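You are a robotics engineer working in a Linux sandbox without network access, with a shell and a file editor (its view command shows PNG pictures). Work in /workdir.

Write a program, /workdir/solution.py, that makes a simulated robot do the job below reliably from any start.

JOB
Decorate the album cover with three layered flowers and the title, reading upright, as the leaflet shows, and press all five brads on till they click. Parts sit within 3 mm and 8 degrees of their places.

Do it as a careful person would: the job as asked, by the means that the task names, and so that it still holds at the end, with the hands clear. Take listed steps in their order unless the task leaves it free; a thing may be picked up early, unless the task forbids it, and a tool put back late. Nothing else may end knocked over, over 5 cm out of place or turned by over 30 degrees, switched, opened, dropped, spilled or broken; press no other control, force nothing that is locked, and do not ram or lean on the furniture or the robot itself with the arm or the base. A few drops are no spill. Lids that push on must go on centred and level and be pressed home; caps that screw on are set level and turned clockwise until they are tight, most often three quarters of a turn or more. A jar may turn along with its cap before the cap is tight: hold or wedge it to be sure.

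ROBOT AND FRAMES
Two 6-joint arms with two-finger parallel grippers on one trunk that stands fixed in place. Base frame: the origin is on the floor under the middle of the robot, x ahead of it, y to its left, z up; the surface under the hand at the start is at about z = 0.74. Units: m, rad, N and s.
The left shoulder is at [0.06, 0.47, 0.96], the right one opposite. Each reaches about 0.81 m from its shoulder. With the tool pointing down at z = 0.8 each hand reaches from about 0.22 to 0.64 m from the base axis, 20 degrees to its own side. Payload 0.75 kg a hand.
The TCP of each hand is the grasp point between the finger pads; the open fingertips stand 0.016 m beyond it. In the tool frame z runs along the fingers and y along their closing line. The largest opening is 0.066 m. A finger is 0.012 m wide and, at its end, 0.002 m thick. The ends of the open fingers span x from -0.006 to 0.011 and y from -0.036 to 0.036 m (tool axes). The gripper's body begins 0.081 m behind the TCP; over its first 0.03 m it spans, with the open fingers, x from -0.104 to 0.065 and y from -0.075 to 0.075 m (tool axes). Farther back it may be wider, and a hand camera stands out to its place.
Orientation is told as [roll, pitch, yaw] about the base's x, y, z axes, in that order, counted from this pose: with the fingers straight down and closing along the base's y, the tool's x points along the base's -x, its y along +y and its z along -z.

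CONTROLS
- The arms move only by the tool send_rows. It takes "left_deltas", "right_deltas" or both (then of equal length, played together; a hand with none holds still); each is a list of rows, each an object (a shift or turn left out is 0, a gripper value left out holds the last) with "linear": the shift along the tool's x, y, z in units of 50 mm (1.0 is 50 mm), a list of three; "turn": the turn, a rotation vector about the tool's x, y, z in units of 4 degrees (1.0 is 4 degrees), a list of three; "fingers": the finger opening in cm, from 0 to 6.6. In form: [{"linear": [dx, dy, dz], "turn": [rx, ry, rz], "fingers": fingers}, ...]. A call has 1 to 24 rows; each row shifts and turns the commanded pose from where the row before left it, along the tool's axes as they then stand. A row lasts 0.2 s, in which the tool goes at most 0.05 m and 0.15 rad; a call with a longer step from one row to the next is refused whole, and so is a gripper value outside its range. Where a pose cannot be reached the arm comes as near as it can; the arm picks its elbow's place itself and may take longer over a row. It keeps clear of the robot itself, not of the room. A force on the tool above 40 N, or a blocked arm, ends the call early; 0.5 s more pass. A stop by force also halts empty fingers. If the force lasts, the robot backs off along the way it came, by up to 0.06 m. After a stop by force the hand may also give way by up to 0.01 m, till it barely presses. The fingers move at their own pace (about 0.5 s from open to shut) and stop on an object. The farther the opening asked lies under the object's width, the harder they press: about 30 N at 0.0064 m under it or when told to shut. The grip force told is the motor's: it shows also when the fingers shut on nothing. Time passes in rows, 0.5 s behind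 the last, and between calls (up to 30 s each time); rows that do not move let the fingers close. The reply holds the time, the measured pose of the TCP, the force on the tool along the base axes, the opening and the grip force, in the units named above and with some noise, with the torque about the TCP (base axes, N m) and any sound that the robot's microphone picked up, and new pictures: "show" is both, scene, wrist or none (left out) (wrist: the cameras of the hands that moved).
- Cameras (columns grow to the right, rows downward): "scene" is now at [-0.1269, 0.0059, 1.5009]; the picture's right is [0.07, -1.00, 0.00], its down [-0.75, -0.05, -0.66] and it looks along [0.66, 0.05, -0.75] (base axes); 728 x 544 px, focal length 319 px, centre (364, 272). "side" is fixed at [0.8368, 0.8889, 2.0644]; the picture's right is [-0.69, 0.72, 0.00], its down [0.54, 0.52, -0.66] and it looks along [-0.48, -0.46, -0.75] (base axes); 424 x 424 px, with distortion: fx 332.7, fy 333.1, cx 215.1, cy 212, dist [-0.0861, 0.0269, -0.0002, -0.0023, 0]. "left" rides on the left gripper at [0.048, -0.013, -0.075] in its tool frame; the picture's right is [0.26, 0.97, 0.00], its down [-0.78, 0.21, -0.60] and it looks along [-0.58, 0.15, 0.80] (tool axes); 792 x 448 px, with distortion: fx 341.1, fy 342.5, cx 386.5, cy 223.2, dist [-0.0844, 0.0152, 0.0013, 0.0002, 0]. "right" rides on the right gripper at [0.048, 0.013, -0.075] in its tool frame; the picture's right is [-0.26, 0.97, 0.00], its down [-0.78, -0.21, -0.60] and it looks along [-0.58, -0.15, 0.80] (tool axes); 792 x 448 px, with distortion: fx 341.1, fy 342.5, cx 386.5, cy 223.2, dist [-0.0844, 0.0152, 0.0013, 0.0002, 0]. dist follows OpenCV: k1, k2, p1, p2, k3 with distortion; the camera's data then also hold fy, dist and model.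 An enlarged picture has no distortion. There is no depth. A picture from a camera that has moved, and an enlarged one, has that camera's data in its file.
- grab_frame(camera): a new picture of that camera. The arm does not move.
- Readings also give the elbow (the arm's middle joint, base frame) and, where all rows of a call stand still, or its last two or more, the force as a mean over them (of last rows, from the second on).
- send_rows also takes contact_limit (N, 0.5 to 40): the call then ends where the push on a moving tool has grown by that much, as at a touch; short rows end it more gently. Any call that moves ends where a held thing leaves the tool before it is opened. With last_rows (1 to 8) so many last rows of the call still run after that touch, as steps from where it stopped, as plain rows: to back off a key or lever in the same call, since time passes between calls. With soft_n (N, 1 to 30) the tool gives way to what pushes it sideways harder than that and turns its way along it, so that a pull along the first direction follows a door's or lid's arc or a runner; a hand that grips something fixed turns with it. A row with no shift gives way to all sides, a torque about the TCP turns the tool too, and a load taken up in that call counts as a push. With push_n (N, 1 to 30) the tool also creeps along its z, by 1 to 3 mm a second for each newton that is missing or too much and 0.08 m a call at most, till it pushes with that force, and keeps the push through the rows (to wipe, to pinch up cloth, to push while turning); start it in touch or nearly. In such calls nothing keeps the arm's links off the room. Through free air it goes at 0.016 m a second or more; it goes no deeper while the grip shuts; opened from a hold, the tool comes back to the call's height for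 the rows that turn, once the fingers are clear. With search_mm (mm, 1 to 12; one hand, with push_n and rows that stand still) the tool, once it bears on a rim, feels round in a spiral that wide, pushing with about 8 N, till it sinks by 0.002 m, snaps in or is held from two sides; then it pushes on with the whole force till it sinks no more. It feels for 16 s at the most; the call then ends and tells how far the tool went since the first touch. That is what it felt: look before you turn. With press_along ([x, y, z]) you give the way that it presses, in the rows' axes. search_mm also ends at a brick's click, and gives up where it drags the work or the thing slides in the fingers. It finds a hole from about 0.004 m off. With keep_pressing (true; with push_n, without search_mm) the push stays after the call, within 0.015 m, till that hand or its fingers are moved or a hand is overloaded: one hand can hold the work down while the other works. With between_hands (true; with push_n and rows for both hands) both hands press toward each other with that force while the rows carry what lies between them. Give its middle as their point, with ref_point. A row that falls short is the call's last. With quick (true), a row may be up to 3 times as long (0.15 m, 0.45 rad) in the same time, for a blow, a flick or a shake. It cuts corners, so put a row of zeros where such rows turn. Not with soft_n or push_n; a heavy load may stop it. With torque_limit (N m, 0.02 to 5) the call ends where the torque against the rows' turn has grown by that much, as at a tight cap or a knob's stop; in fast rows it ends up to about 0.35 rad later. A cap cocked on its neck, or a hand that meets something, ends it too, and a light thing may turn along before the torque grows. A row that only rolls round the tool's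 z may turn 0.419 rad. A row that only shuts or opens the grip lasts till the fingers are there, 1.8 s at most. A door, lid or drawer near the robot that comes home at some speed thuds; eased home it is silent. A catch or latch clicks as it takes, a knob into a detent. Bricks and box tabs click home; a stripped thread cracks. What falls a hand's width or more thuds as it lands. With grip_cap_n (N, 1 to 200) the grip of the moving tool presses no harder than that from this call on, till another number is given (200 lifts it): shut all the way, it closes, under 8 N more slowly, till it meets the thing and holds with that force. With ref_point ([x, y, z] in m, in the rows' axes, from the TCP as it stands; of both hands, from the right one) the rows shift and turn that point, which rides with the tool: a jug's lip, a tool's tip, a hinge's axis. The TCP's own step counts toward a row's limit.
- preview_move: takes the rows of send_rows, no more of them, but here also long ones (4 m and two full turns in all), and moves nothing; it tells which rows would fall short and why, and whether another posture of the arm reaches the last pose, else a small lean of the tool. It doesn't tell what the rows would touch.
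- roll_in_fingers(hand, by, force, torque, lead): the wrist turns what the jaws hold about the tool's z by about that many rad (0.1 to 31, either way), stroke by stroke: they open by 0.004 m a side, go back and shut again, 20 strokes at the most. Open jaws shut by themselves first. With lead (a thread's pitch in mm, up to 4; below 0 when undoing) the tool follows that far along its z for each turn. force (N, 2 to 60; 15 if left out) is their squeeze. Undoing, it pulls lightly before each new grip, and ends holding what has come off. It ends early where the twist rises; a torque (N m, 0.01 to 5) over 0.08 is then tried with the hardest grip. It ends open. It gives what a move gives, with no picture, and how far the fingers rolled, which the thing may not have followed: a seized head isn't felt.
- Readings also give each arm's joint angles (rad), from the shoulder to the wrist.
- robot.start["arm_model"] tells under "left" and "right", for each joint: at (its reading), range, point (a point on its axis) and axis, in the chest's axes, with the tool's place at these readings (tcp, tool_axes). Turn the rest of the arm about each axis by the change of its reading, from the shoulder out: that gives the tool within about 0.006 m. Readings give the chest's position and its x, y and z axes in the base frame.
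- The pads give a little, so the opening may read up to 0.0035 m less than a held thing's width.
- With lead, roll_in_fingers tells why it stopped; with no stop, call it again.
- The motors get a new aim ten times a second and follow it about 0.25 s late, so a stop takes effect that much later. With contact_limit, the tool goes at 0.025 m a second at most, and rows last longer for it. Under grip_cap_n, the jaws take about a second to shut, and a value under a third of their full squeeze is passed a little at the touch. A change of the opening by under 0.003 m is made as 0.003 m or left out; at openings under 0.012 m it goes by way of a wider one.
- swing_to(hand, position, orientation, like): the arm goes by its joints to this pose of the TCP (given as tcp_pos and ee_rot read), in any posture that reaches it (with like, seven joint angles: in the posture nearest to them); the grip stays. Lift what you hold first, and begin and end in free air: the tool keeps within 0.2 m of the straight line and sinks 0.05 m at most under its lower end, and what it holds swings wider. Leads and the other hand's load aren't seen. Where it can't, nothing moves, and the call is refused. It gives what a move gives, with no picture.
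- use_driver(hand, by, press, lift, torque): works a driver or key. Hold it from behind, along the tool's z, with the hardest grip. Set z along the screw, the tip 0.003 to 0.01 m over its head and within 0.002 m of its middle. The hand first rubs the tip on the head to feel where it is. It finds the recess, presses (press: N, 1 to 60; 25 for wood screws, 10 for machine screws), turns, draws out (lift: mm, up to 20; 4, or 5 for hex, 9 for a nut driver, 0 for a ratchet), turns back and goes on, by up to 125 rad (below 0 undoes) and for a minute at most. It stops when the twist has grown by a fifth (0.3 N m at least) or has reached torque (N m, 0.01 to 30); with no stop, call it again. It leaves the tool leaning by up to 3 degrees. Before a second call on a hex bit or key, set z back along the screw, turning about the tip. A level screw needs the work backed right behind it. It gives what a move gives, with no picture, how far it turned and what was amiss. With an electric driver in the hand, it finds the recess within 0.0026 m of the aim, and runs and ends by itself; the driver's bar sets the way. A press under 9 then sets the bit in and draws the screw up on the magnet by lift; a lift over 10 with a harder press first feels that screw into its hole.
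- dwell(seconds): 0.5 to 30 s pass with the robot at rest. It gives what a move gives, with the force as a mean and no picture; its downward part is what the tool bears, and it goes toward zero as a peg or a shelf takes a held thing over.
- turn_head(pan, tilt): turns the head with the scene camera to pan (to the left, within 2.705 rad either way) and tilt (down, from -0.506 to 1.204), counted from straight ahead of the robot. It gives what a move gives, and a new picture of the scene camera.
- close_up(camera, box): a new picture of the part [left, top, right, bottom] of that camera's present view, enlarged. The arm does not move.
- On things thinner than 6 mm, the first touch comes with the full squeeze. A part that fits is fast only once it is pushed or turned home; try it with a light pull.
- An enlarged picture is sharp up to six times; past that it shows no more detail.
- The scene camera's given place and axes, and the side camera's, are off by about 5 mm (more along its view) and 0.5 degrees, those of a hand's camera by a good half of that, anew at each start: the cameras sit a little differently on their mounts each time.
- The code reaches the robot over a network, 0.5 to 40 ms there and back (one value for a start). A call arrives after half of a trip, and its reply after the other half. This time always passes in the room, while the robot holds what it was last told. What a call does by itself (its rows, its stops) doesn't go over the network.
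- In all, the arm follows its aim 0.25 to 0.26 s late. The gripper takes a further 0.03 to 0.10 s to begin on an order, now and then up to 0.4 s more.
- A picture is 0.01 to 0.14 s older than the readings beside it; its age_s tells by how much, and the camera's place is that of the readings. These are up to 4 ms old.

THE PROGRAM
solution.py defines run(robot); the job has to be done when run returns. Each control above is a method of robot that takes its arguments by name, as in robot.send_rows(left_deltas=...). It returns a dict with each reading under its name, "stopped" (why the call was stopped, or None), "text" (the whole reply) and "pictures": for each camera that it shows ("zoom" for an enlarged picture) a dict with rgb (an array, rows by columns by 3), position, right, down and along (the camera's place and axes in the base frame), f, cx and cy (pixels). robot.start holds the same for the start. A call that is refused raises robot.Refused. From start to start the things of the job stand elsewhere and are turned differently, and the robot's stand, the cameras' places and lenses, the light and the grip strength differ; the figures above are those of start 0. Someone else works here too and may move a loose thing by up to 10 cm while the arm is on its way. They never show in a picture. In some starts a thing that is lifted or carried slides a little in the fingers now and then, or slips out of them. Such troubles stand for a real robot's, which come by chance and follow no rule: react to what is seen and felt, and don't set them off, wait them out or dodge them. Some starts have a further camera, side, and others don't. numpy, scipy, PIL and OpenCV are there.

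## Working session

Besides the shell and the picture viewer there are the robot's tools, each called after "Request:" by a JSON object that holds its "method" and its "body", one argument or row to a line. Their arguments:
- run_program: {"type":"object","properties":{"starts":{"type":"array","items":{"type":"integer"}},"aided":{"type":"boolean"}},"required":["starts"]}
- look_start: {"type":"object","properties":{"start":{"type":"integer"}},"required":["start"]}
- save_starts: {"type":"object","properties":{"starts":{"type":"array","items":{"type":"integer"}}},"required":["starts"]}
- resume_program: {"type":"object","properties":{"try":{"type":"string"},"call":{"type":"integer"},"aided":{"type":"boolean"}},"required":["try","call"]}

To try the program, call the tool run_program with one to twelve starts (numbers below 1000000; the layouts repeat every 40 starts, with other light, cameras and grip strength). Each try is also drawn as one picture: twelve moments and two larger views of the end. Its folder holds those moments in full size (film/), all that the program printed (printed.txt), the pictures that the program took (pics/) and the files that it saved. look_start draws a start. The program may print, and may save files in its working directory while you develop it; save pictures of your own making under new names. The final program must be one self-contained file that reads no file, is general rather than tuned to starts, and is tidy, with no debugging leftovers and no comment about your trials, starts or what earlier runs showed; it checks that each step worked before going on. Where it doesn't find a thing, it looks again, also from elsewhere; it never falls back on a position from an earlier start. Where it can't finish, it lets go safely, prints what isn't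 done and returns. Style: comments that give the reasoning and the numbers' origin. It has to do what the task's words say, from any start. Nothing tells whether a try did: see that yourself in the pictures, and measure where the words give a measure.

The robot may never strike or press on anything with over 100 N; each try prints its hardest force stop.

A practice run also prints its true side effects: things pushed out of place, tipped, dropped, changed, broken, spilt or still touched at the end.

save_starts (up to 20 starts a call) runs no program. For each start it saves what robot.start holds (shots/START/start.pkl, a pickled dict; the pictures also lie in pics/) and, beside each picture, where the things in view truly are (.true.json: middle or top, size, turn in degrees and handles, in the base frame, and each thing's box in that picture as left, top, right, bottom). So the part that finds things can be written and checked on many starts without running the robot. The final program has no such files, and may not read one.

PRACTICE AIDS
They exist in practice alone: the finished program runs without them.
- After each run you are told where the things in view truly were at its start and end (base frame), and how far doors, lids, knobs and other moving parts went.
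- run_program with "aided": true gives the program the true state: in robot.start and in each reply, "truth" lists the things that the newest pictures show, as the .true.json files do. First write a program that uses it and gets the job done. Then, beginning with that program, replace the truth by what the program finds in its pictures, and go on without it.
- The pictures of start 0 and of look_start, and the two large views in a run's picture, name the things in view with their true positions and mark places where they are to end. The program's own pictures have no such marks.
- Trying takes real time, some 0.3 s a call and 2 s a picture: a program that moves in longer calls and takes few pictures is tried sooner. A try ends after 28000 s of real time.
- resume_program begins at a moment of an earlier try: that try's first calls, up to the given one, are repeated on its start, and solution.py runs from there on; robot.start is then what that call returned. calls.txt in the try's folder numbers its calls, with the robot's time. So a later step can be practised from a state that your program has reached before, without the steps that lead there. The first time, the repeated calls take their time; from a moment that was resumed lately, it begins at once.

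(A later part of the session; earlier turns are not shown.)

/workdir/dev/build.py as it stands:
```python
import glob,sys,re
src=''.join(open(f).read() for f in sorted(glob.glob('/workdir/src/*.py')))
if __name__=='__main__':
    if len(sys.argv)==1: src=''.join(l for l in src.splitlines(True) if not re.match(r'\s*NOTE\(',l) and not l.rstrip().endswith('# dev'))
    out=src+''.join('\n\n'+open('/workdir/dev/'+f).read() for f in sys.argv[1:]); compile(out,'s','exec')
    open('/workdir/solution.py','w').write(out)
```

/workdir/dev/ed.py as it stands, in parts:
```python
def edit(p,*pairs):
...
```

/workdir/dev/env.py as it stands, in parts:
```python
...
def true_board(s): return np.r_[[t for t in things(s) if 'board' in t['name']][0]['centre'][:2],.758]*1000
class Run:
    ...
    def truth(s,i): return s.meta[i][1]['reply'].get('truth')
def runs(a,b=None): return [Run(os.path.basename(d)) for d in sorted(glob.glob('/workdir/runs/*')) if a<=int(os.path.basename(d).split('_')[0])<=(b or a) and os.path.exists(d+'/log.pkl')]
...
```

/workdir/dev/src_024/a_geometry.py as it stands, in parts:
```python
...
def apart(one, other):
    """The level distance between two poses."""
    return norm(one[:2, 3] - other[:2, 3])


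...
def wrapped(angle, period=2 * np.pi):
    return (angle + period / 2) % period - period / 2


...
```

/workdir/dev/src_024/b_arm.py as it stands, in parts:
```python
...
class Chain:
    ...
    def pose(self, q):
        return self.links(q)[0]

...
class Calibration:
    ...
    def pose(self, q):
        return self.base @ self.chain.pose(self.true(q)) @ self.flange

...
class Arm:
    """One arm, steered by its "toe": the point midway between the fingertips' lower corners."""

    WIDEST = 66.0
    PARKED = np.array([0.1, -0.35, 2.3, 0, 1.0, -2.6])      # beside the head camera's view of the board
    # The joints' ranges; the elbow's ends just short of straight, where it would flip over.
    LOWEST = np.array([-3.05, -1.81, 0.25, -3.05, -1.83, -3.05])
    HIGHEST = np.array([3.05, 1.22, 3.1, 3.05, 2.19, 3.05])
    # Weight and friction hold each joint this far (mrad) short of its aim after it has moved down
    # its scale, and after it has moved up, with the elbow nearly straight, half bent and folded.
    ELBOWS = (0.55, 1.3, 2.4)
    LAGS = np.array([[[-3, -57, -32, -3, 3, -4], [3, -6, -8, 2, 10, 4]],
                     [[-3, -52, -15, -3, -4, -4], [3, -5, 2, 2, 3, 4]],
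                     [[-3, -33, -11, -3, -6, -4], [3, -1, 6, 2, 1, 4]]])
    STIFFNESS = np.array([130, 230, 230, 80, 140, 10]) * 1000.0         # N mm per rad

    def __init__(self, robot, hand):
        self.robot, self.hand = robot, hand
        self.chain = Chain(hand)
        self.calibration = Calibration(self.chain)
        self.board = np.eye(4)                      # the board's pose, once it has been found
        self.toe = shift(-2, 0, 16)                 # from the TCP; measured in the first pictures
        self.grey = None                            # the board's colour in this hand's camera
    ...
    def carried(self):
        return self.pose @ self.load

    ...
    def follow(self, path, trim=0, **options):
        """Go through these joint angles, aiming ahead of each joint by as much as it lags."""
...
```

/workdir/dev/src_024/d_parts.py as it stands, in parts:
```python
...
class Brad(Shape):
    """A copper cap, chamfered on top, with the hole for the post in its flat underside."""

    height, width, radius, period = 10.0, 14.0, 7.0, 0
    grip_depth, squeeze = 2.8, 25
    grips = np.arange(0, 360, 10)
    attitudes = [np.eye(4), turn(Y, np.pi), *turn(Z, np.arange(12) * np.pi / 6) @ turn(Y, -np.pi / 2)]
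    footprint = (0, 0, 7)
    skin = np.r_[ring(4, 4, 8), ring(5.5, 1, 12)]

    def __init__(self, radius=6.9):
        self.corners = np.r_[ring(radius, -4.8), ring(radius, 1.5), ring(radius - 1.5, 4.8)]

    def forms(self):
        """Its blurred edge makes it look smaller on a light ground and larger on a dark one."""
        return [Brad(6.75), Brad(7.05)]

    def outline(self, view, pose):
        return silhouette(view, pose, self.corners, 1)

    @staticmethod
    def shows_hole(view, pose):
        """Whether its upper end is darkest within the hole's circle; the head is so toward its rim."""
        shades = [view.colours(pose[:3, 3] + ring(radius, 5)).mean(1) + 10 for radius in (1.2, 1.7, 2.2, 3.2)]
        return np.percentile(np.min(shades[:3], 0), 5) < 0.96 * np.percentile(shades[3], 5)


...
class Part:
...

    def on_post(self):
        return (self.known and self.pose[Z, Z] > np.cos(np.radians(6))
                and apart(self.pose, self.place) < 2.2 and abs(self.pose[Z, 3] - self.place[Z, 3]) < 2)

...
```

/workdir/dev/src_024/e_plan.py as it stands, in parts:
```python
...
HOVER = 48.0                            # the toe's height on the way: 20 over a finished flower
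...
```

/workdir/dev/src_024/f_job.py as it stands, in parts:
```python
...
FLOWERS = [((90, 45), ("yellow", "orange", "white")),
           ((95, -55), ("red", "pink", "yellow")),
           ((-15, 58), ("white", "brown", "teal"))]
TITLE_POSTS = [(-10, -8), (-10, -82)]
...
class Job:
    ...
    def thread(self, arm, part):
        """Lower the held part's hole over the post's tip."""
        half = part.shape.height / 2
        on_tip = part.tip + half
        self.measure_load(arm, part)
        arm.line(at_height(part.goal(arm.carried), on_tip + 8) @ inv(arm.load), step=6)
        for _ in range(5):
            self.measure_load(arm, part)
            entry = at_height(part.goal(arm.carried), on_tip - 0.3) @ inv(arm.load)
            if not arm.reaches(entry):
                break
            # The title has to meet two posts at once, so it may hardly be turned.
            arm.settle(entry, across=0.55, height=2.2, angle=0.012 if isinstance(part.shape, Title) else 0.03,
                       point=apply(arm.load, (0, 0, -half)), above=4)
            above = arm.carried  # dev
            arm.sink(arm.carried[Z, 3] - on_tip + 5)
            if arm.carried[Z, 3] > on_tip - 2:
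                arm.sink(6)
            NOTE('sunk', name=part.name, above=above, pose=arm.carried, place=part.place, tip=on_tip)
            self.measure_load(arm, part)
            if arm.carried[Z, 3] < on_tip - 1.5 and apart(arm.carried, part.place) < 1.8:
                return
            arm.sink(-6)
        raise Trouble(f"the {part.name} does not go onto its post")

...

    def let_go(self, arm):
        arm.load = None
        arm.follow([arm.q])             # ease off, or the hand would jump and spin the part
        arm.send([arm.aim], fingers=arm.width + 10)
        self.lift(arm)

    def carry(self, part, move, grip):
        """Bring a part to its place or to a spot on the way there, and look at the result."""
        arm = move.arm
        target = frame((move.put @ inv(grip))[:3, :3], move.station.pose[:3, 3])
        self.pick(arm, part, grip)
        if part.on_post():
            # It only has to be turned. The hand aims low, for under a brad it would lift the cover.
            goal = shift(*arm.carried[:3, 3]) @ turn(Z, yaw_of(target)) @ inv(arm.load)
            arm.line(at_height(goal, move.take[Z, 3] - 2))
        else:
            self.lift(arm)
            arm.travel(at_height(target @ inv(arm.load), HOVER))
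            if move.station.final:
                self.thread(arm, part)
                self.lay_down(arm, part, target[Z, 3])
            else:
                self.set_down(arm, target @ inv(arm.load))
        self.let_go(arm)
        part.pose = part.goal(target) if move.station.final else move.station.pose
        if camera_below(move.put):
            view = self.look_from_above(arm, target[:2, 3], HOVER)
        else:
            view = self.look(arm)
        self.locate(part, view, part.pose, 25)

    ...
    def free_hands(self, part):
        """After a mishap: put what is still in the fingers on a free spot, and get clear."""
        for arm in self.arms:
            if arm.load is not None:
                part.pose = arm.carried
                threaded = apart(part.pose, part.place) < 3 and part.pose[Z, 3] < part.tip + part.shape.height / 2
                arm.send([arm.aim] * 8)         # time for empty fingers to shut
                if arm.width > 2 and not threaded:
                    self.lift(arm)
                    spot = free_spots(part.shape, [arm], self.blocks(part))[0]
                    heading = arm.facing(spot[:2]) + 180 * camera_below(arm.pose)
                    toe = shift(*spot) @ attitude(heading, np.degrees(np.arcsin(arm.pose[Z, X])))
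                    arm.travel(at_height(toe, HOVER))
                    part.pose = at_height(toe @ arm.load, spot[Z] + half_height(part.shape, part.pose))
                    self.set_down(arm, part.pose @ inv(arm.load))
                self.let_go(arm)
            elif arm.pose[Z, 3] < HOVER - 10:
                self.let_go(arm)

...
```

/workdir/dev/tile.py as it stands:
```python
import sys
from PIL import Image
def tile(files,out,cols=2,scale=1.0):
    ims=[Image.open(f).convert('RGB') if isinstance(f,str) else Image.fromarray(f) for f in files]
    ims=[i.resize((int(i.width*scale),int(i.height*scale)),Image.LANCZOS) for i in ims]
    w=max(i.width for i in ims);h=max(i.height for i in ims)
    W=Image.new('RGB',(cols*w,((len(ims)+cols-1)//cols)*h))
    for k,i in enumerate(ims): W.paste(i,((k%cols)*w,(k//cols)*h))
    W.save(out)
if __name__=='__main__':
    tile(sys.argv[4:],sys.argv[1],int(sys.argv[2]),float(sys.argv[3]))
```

```bash
cd /workdir; python - <<'EOF'
import sys; sys.path.insert(0,'dev')
from ed import edit
edit('b_arm.py',(("    # Weight and friction hold each joint","    STIFFNESS ="),"""    # Weight and friction hold each joint this far (mrad) short of its aim after it has moved down
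    # its scale, and after it has moved up; measured with the elbow nearly straight, and folded.
    ELBOWS = (0.7, 2.3)
    LAGS = np.array([[[-3, -56, -15, -3, -5, -4], [3, -7, 0, 4, 3, 4]],
                     [[-3, -37, -11, -3, -5, -4], [3, -1, 6, 4, 4, 4]]])
"""))
edit('d_parts.py',("grips = np.arange(0, 360, 10)","grips = np.arange(0, 360, 5)"),
("    def on_post(self):",'''    def threaded(self, pose):
        """How deep the post is in the part's hole; 0 or less if it is not."""
        return (apart(pose, self.place) < 3) * (self.tip + self.shape.height / 2 - pose[Z, 3])

    def on_post(self):'''))
edit('f_job.py',
("""    def let_go(self, arm):
        arm.load = None
        arm.follow([arm.q])             # ease off, or the hand would jump and spin the part
""","""    def let_go(self, arm, part):
        # The arm eases off first, or it would jump and spin the part. That may lift it a little,
        # which a part that is only just threaded cannot afford.
        if arm.load is None or not 0 < part.threaded(arm.carried) < 4:
            arm.follow([arm.q])
        arm.load = None
"""),
("if arm.carried[Z, 3] < on_tip - 1.5 and apart","if part.threaded(arm.carried) > 1.5 and apart"),
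("""        self.let_go(arm)
        part.pose = part.goal""","""        self.let_go(arm, part)
        part.pose = part.goal"""),
("""                threaded = apart(part.pose, part.place) < 3 and part.pose[Z, 3] < part.tip + part.shape.height / 2
""",""),
("if arm.width > 2 and not threaded:","if arm.width > 2 and part.threaded(part.pose) <= 0:"),
("""                self.let_go(arm)
            elif arm.pose[Z, 3] < HOVER - 10:
                self.let_go(arm)
""","""            if arm.load is not None or arm.pose[Z, 3] < HOVER - 10:
                self.let_go(arm, part)
"""))
EOF
cd dev; time python t10.py -b 21 22 0 2>&1 | cut -c1-330; python - <<'EOF'
from env import *
import collections
c=collections.Counter()
for r in runs(14,24):
    if r.dir.split('/')[-1][:3] in('022','023'): continue
    t=[(d['call'],d['text'][:60]) for d in r['trouble']]
    big=[(d['call'],d['name'],d['change'].round(1).tolist()) for d in r['held'] if norm(d['change'][:2])>1.2 or abs(d['change'][3])>3]
    print(r.dir[-13:],t[:4],big[:3])
EOF
```

```text
start 21 [465. -20.]
  brad 1                [ 182. -275.  -13.] | 19.6 r (0, 15, 0)>(45, 15, 0) 3.7s[-120.   70.] | 14.3 l (35, 40, 0)>(60, -48, 0) 3.5s[-60. 200.] | 9.3 l (60, 40, 0)>(40, -48, 0) 3.1s[-60. 200.] | 4.1 l (70, 33, 0)>(-30, 33, 0) 0.3s z23.0
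  brad 4                [180. -72. -13.] | 28.9 r (-170, -39, 0)>(-170, -39, 0) 1.8s[-120.   70.] | 3.5 r (75, 24, 0)>(60, 24, 0) 0.4s z12.0
start 22 [565.  30.]
  brad 2                [-153. -236.    5.] | 20.8 r (115, 48, 0)>(40, 48, 0) 0.4s z23.0
start 0 [465.  30.]
  brad 4                [ 184. -215.  -13.] | 23.5 r (180, -30, 0)>(125, -30, 0) 2.8s[-110. -160.] | 13.9 r (-50, 40, 0)>(-60, -48, 0) 2.9s[-110. -160.] | 8.7 r (-60, 40, 0)>(-45, -48, 0) 2.5s[-120.  -70.] | 3.4 l (-45, 24, 0)>(-35, 24, 0) 0.4s z12.0
ns/014_start1 [(457, 'the brad 2 does not go onto its post'), (529, 'the brad 2 does not go onto its post'), (599, 'the brad 2 does not go onto its post'), (668, 'the brad 2 does not go onto its post')] [(361, 'brad 2', [0.4, -0.6, -0.0, -11.5]), (400, 'brad 2', [0.5, -0.5, 0.0, 11.5]), (402, 'brad 2', [0.4, 1.2, -0.0, 0.0])]
s/014_start11 [(389, 'the brad 2 does not go onto its post'), (461, 'the brad 2 does not go onto its post'), (533, 'the brad 2 does not go onto its post'), (633, 'the brad 2 does not sit in the fingers as it should')] [(345, 'brad 2', [0.1, -1.3, 0.0, 0.0]), (347, 'brad 2', [0.5, 0.7, -0.0, 11.5]), (351, 'brad 2', [0.8, 1.0, -0.0, 11.5])]
s/014_start16 [] [(409, 'brad 2', [0.1, -0.1, -0.0, -11.5]), (411, 'brad 2', [0.1, 0.1, -0.0, -11.5])]
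s/014_start19 [] [(83, 'large red rosette', [1.5, 2.1, -5.2, -0.8]), (295, 'brad 1', [-0.0, -0.1, -0.0, 11.5]), (322, 'brad 2', [0.2, 0.1, 0.0, 11.5])]
s/014_start25 [(429, 'the fingers have missed the brad 5'), (464, 'the brad 5 is no longer where it was seen'), (520, 'the brad 5 does not go onto its post'), (603, 'the brad 5 does not go onto its post')] [(311, 'brad 1', [0.8, -0.0, -0.0, 11.5]), (340, 'brad 2', [-0.0, -0.1, -0.0, -11.5]), (353, 'brad 2', [0.0, 0.0, 0.0, 11.5])]
ns/014_start9 [(341, 'the brad 1 does not click'), (362, 'the brad 1 is no longer where it was seen'), (428, 'the brad 2 does not click'), (528, 'the brad 2 does not go onto its post')] [(415, 'brad 2', [0.0, -1.1, 0.0, -11.5]), (459, 'brad 2', [-0.4, -1.0, 0.0, -11.5]), (464, 'brad 2', [0.4, 0.6, -0.0, -11.5])]
s/015_start11 [] []
s/015_start21 [(537, 'no hand gets at the brad 5'), (548, 'no hand gets at the brad 5'), (559, 'no hand gets at the brad 5'), (570, 'no hand gets at the brad 5')] [(352, 'brad 2', [-0.6, -0.4, -0.0, -11.5])]
s/015_start25 [(347, 'the fingers have missed the brad 2')] []
s/015_start28 [(358, 'the left hand does not come to rest where it should'), (617, 'no hand gets at the brad 5'), (628, 'no hand gets at the brad 5'), (639, 'no hand gets at the brad 5')] [(398, 'small teal rosette', [-3.1, -1.7, -0.9, 14.6])]
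s/015_start38 [(488, 'no hand gets at the brad 5'), (499, 'no hand gets at the brad 5'), (510, 'no hand gets at the brad 5'), (521, 'no hand gets at the brad 5')] []
ns/015_start4 [(250, 'no hand gets at the small yellow rosette')] [(407, 'brad 2', [-0.4, 0.5, 0.0, -11.5])]
ns/016_start0 [] []
s/016_start21 [] []
s/016_start22 [] []
s/016_start28 [(72, 'the right hand does not come to rest where it should')] []
s/016_start33 [] []
s/016_start35 [] []
s/016_start38 [] []
s/017_start13 [(505, 'the brad 5 does not click')] []
s/017_start42 [] []
s/017_start43 [(344, 'the right arm did not get through (stopped in row 3 (right h')] [(464, 'brad 2', [0.1, -0.4, -0.0, 11.5])]
s/017_start45 [] []
s/017_start46 [(404, 'the brad 2 is no longer where it was seen')] [(446, 'brad 2', [1.0, 0.6, 0.0, 11.5])]
s/017_start47 [] [(386, 'brad 1', [-0.0, -0.0, -0.0, -11.5])]
s/017_start54 [] []
s/017_start61 [(574, 'the right arm did not get through (stopped in row 3 (right h'), (588, 'no hand gets at the brad 5'), (599, 'no hand gets at the brad 5'), (610, 'no hand gets at the brad 5')] []
s/017_start62 [(115, 'the fingers have missed the large red rosette'), (132, 'the fingers have missed the large red rosette'), (153, 'the right arm did not get through (stopped in row 3 (right h'), (178, 'the fingers have missed the large red rosette')] []
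s/017_start64 [] [(392, 'brad 2', [-0.5, -0.7, 0.0, -11.5])]
s/017_start68 [(186, 'the right arm did not get through (stopped in row 24 (right '), (206, 'the right arm did not get through (stopped in row 21 (right '), (573, 'the brad 4 is no longer where it was seen'), (644, 'the right arm did not get through (stopped in row 1 (right h')] [(263, 'medium pink rosette', [3.5, 1.0, 0.1, 13.9])]
s/017_start70 [(399, 'the brad 2 does not click'), (475, 'the brad 2 does not go onto its post')] []
s/018_start21 [] []
s/018_start28 [] []
s/018_start33 [] []
s/018_start35 [] []
s/019_start21 [] []
s/019_start28 [] []
s/019_start33 [] []
/020_start101 [(771, 'the brad 5 is no longer where it was seen')] []
/020_start102 [(122, 'the large red rosette does not go onto its post'), (166, 'the large red rosette does not go onto its post'), (211, 'the large red rosette does not go onto its post'), (256, 'the large red rosette does not go onto its post')] [(120, 'large red rosette', [2.7, 1.6, -0.2, -17.1]), (164, 'large red rosette', [1.1, -0.0, 0.0, -8.2]), (209, 'large red rosette', [2.8, 2.5, 1.4, -16.6])]
/020_start108 [(87, 'the fingers have missed the large red rosette')] []
s/020_start40 [(419, 'the brad 2 is no longer where it was seen')] []
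s/020_start50 [(48, 'the left arm did not get through (stopped in row 1 (left han')] [(86, 'large yellow rosette', [3.5, 0.9, -1.0, 13.6]), (300, 'small yellow rosette', [-0.1, -0.1, -0.5, 3.0])]
s/020_start51 [(418, 'the brad 3 is no longer where it was seen'), (557, 'the brad 4 does not click')] [(398, 'brad 2', [0.1, 1.7, -0.0, -11.5])]
s/020_start57 [(447, 'the brad 5 is no longer where it was seen')] [(329, 'brad 1', [0.1, 0.8, 0.0, -11.5])]
s/020_start65 [] []
s/020_start73 [(334, 'the brad 1 is no longer where it was seen')] []
s/020_start75 [] []
s/020_start78 [] []
s/020_start83 [] [(510, 'brad 3', [-0.5, 1.5, 0.0, 0.0])]
/021_start101 [] []
/021_start102 [(341, 'the right arm did not get through (stopped in row 2 (right h'), (361, 'the right arm did not get through (stopped in row 4 (right h'), (437, 'the fingers have missed the small yellow rosette'), (458, 'the fingers have missed the small yellow rosette')] []
/021_start142 [(528, 'the brad 3 is no longer where it was seen')] []
s/021_start62 [(522, 'the brad 2 does not click'), (533, 'the brad 2 does not click'), (543, 'the brad 2 does not click'), (553, 'the brad 2 does not click')] [(266, 'medium pink rosette', [-1.1, -0.6, -0.8, -2.1]), (354, 'small yellow rosette', [-0.3, -0.0, 0.4, -4.0]), (356, 'small yellow rosette', [0.1, -0.0, -0.3, 3.6])]
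s/021_start68 [(283, 'the left arm did not get through (stopped in row 7 (left han')] [(347, 'small yellow rosette', [1.6, 0.6, -3.1, 0.5]), (625, 'brad 5', [1.1, -0.6, 0.0, 0.0])]
s/021_start73 [] []
s/021_start75 [(509, 'the brad 4 does not click'), (528, 'the brad 4 does not click'), (540, 'the brad 4 does not click'), (552, 'the brad 4 does not click')] [(394, 'brad 2', [-0.1, -0.5, -0.0, -11.5])]
s/021_start78 [] [(552, 'brad 5', [-0.4, 3.7, -0.0, 0.0])]
/024_start101 [] []
/024_start102 [(517, 'no hand gets at the brad 2'), (531, 'no hand gets at the brad 2'), (534, 'no hand gets at the brad 2'), (536, 'no hand gets at the brad 2')] []
/024_start118 [] [(140, 'large white rosette', [1.5, 0.4, -4.6, -0.8])]
s/024_start40 [] []
s/024_start44 [(363, 'the brad 1 is no longer where it was seen')] []
s/024_start61 [(350, 'the brad 1 is no longer where it was seen')] []
s/024_start62 [(164, 'no hand gets at the large red rosette'), (179, 'no hand gets at the large red rosette')] []
s/024_start75 [] [(361, 'brad 2', [0.1, -0.5, -0.0, 11.5])]
real	0m28.107s
user	0m35.831s
sys	0m1.385s
```

```bash
cd /workdir; cat > dev/chk.py <<'EOF'
from env import *
for r in runs(int(sys.argv[1]),int(sys.argv[-1])):
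    B=true_board(r.start); T={}
    for i in range(len(r.meta)-6,len(r.meta)):
        for t in r.truth(i) or []:
            if 'centre' in t: T[(t['name'],tuple(t['centre']))]=t
    good=0; bad=[]; worst=0
    for (n,c),t in T.items():
        p=np.array(c)*1000-B
        if 'rosette' in n:
            k=['large','medium','small'].index(n.split()[0]); d=min(norm(p-(*f[0],5.2+4.7*k)) for f in FLOWERS); a=abs(wrapped(t['yaw']+90 if 'yaw' in t else t['turn']+90,360/(8-k))); worst=max(worst,a)
        elif 'title' in n: d=norm(p-(-10,-45,5)); a=abs(wrapped(t['yaw']+90 if 'yaw' in t else t['turn']+90,360))
        elif 'brad' in n:
            e=min([p-(*f[0],22) for f in FLOWERS]+[p-(*f,12) for f in TITLE_POSTS],key=norm); d=max(norm(e),3*abs(e[2])); a=0
        else: continue
        if d<2.5 and a<7 and t.get('tilt',0)<6: good+=1
        else: bad.append((n,p,a,t.get('tilt')))
    print(r.start,'OK' if good==15 and not bad else 'FAIL',good,bad[:3],'worst yaw',round(worst),'calls',r.log[-1]['call'],'sunk',len(r['sunk']),[(d['call'],d['text'][:50]) for d in r['trouble']][:5])
EOF
cd dev; python chk.py 24; cd ..; python dev/build.py rec.py; cp -r src dev/src_025
```

```text
101 OK 15 [] worst yaw 2 calls 662 sunk 15 []
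102 FAIL 11 [('copper brad', array([ -82., -146.,    5.]), 0, 0), ('copper brad', array([ 116., -157.,    5.]), 0, 0), ('copper brad', array([ -14., -226.,    5.]), 0, 0)] worst yaw 3 calls 544 sunk 14 [(517, 'no hand gets at the brad 2'), (531, 'no hand gets at the brad 2'), (534, 'no hand gets at the brad 2'), (536, 'no hand gets at the brad 2'), (538, 'no hand gets at the brad 2')]
118 OK 15 [] worst yaw 4 calls 608 sunk 15 []
40 OK 15 [] worst yaw 3 calls 608 sunk 15 []
44 OK 15 [] worst yaw 1 calls 615 sunk 15 [(363, 'the brad 1 is no longer where it was seen')]
61 OK 15 [] worst yaw 3 calls 710 sunk 15 [(350, 'the brad 1 is no longer where it was seen')]
62 FAIL 1 [('large paper rosette', array([ 80., 265.,  14.]), 0.0, 0), ('large paper rosette', array([ 96., -54.,  20.]), 2.0, 32), ('medium paper rosette', array([-100.,  175.,   14.]), 0.0, 0)] worst yaw 2 calls 257 sunk 2 [(164, 'no hand gets at the large red rosette'), (179, 'no hand gets at the large red rosette')]
75 OK 15 [] worst yaw 1 calls 545 sunk 15 []
```

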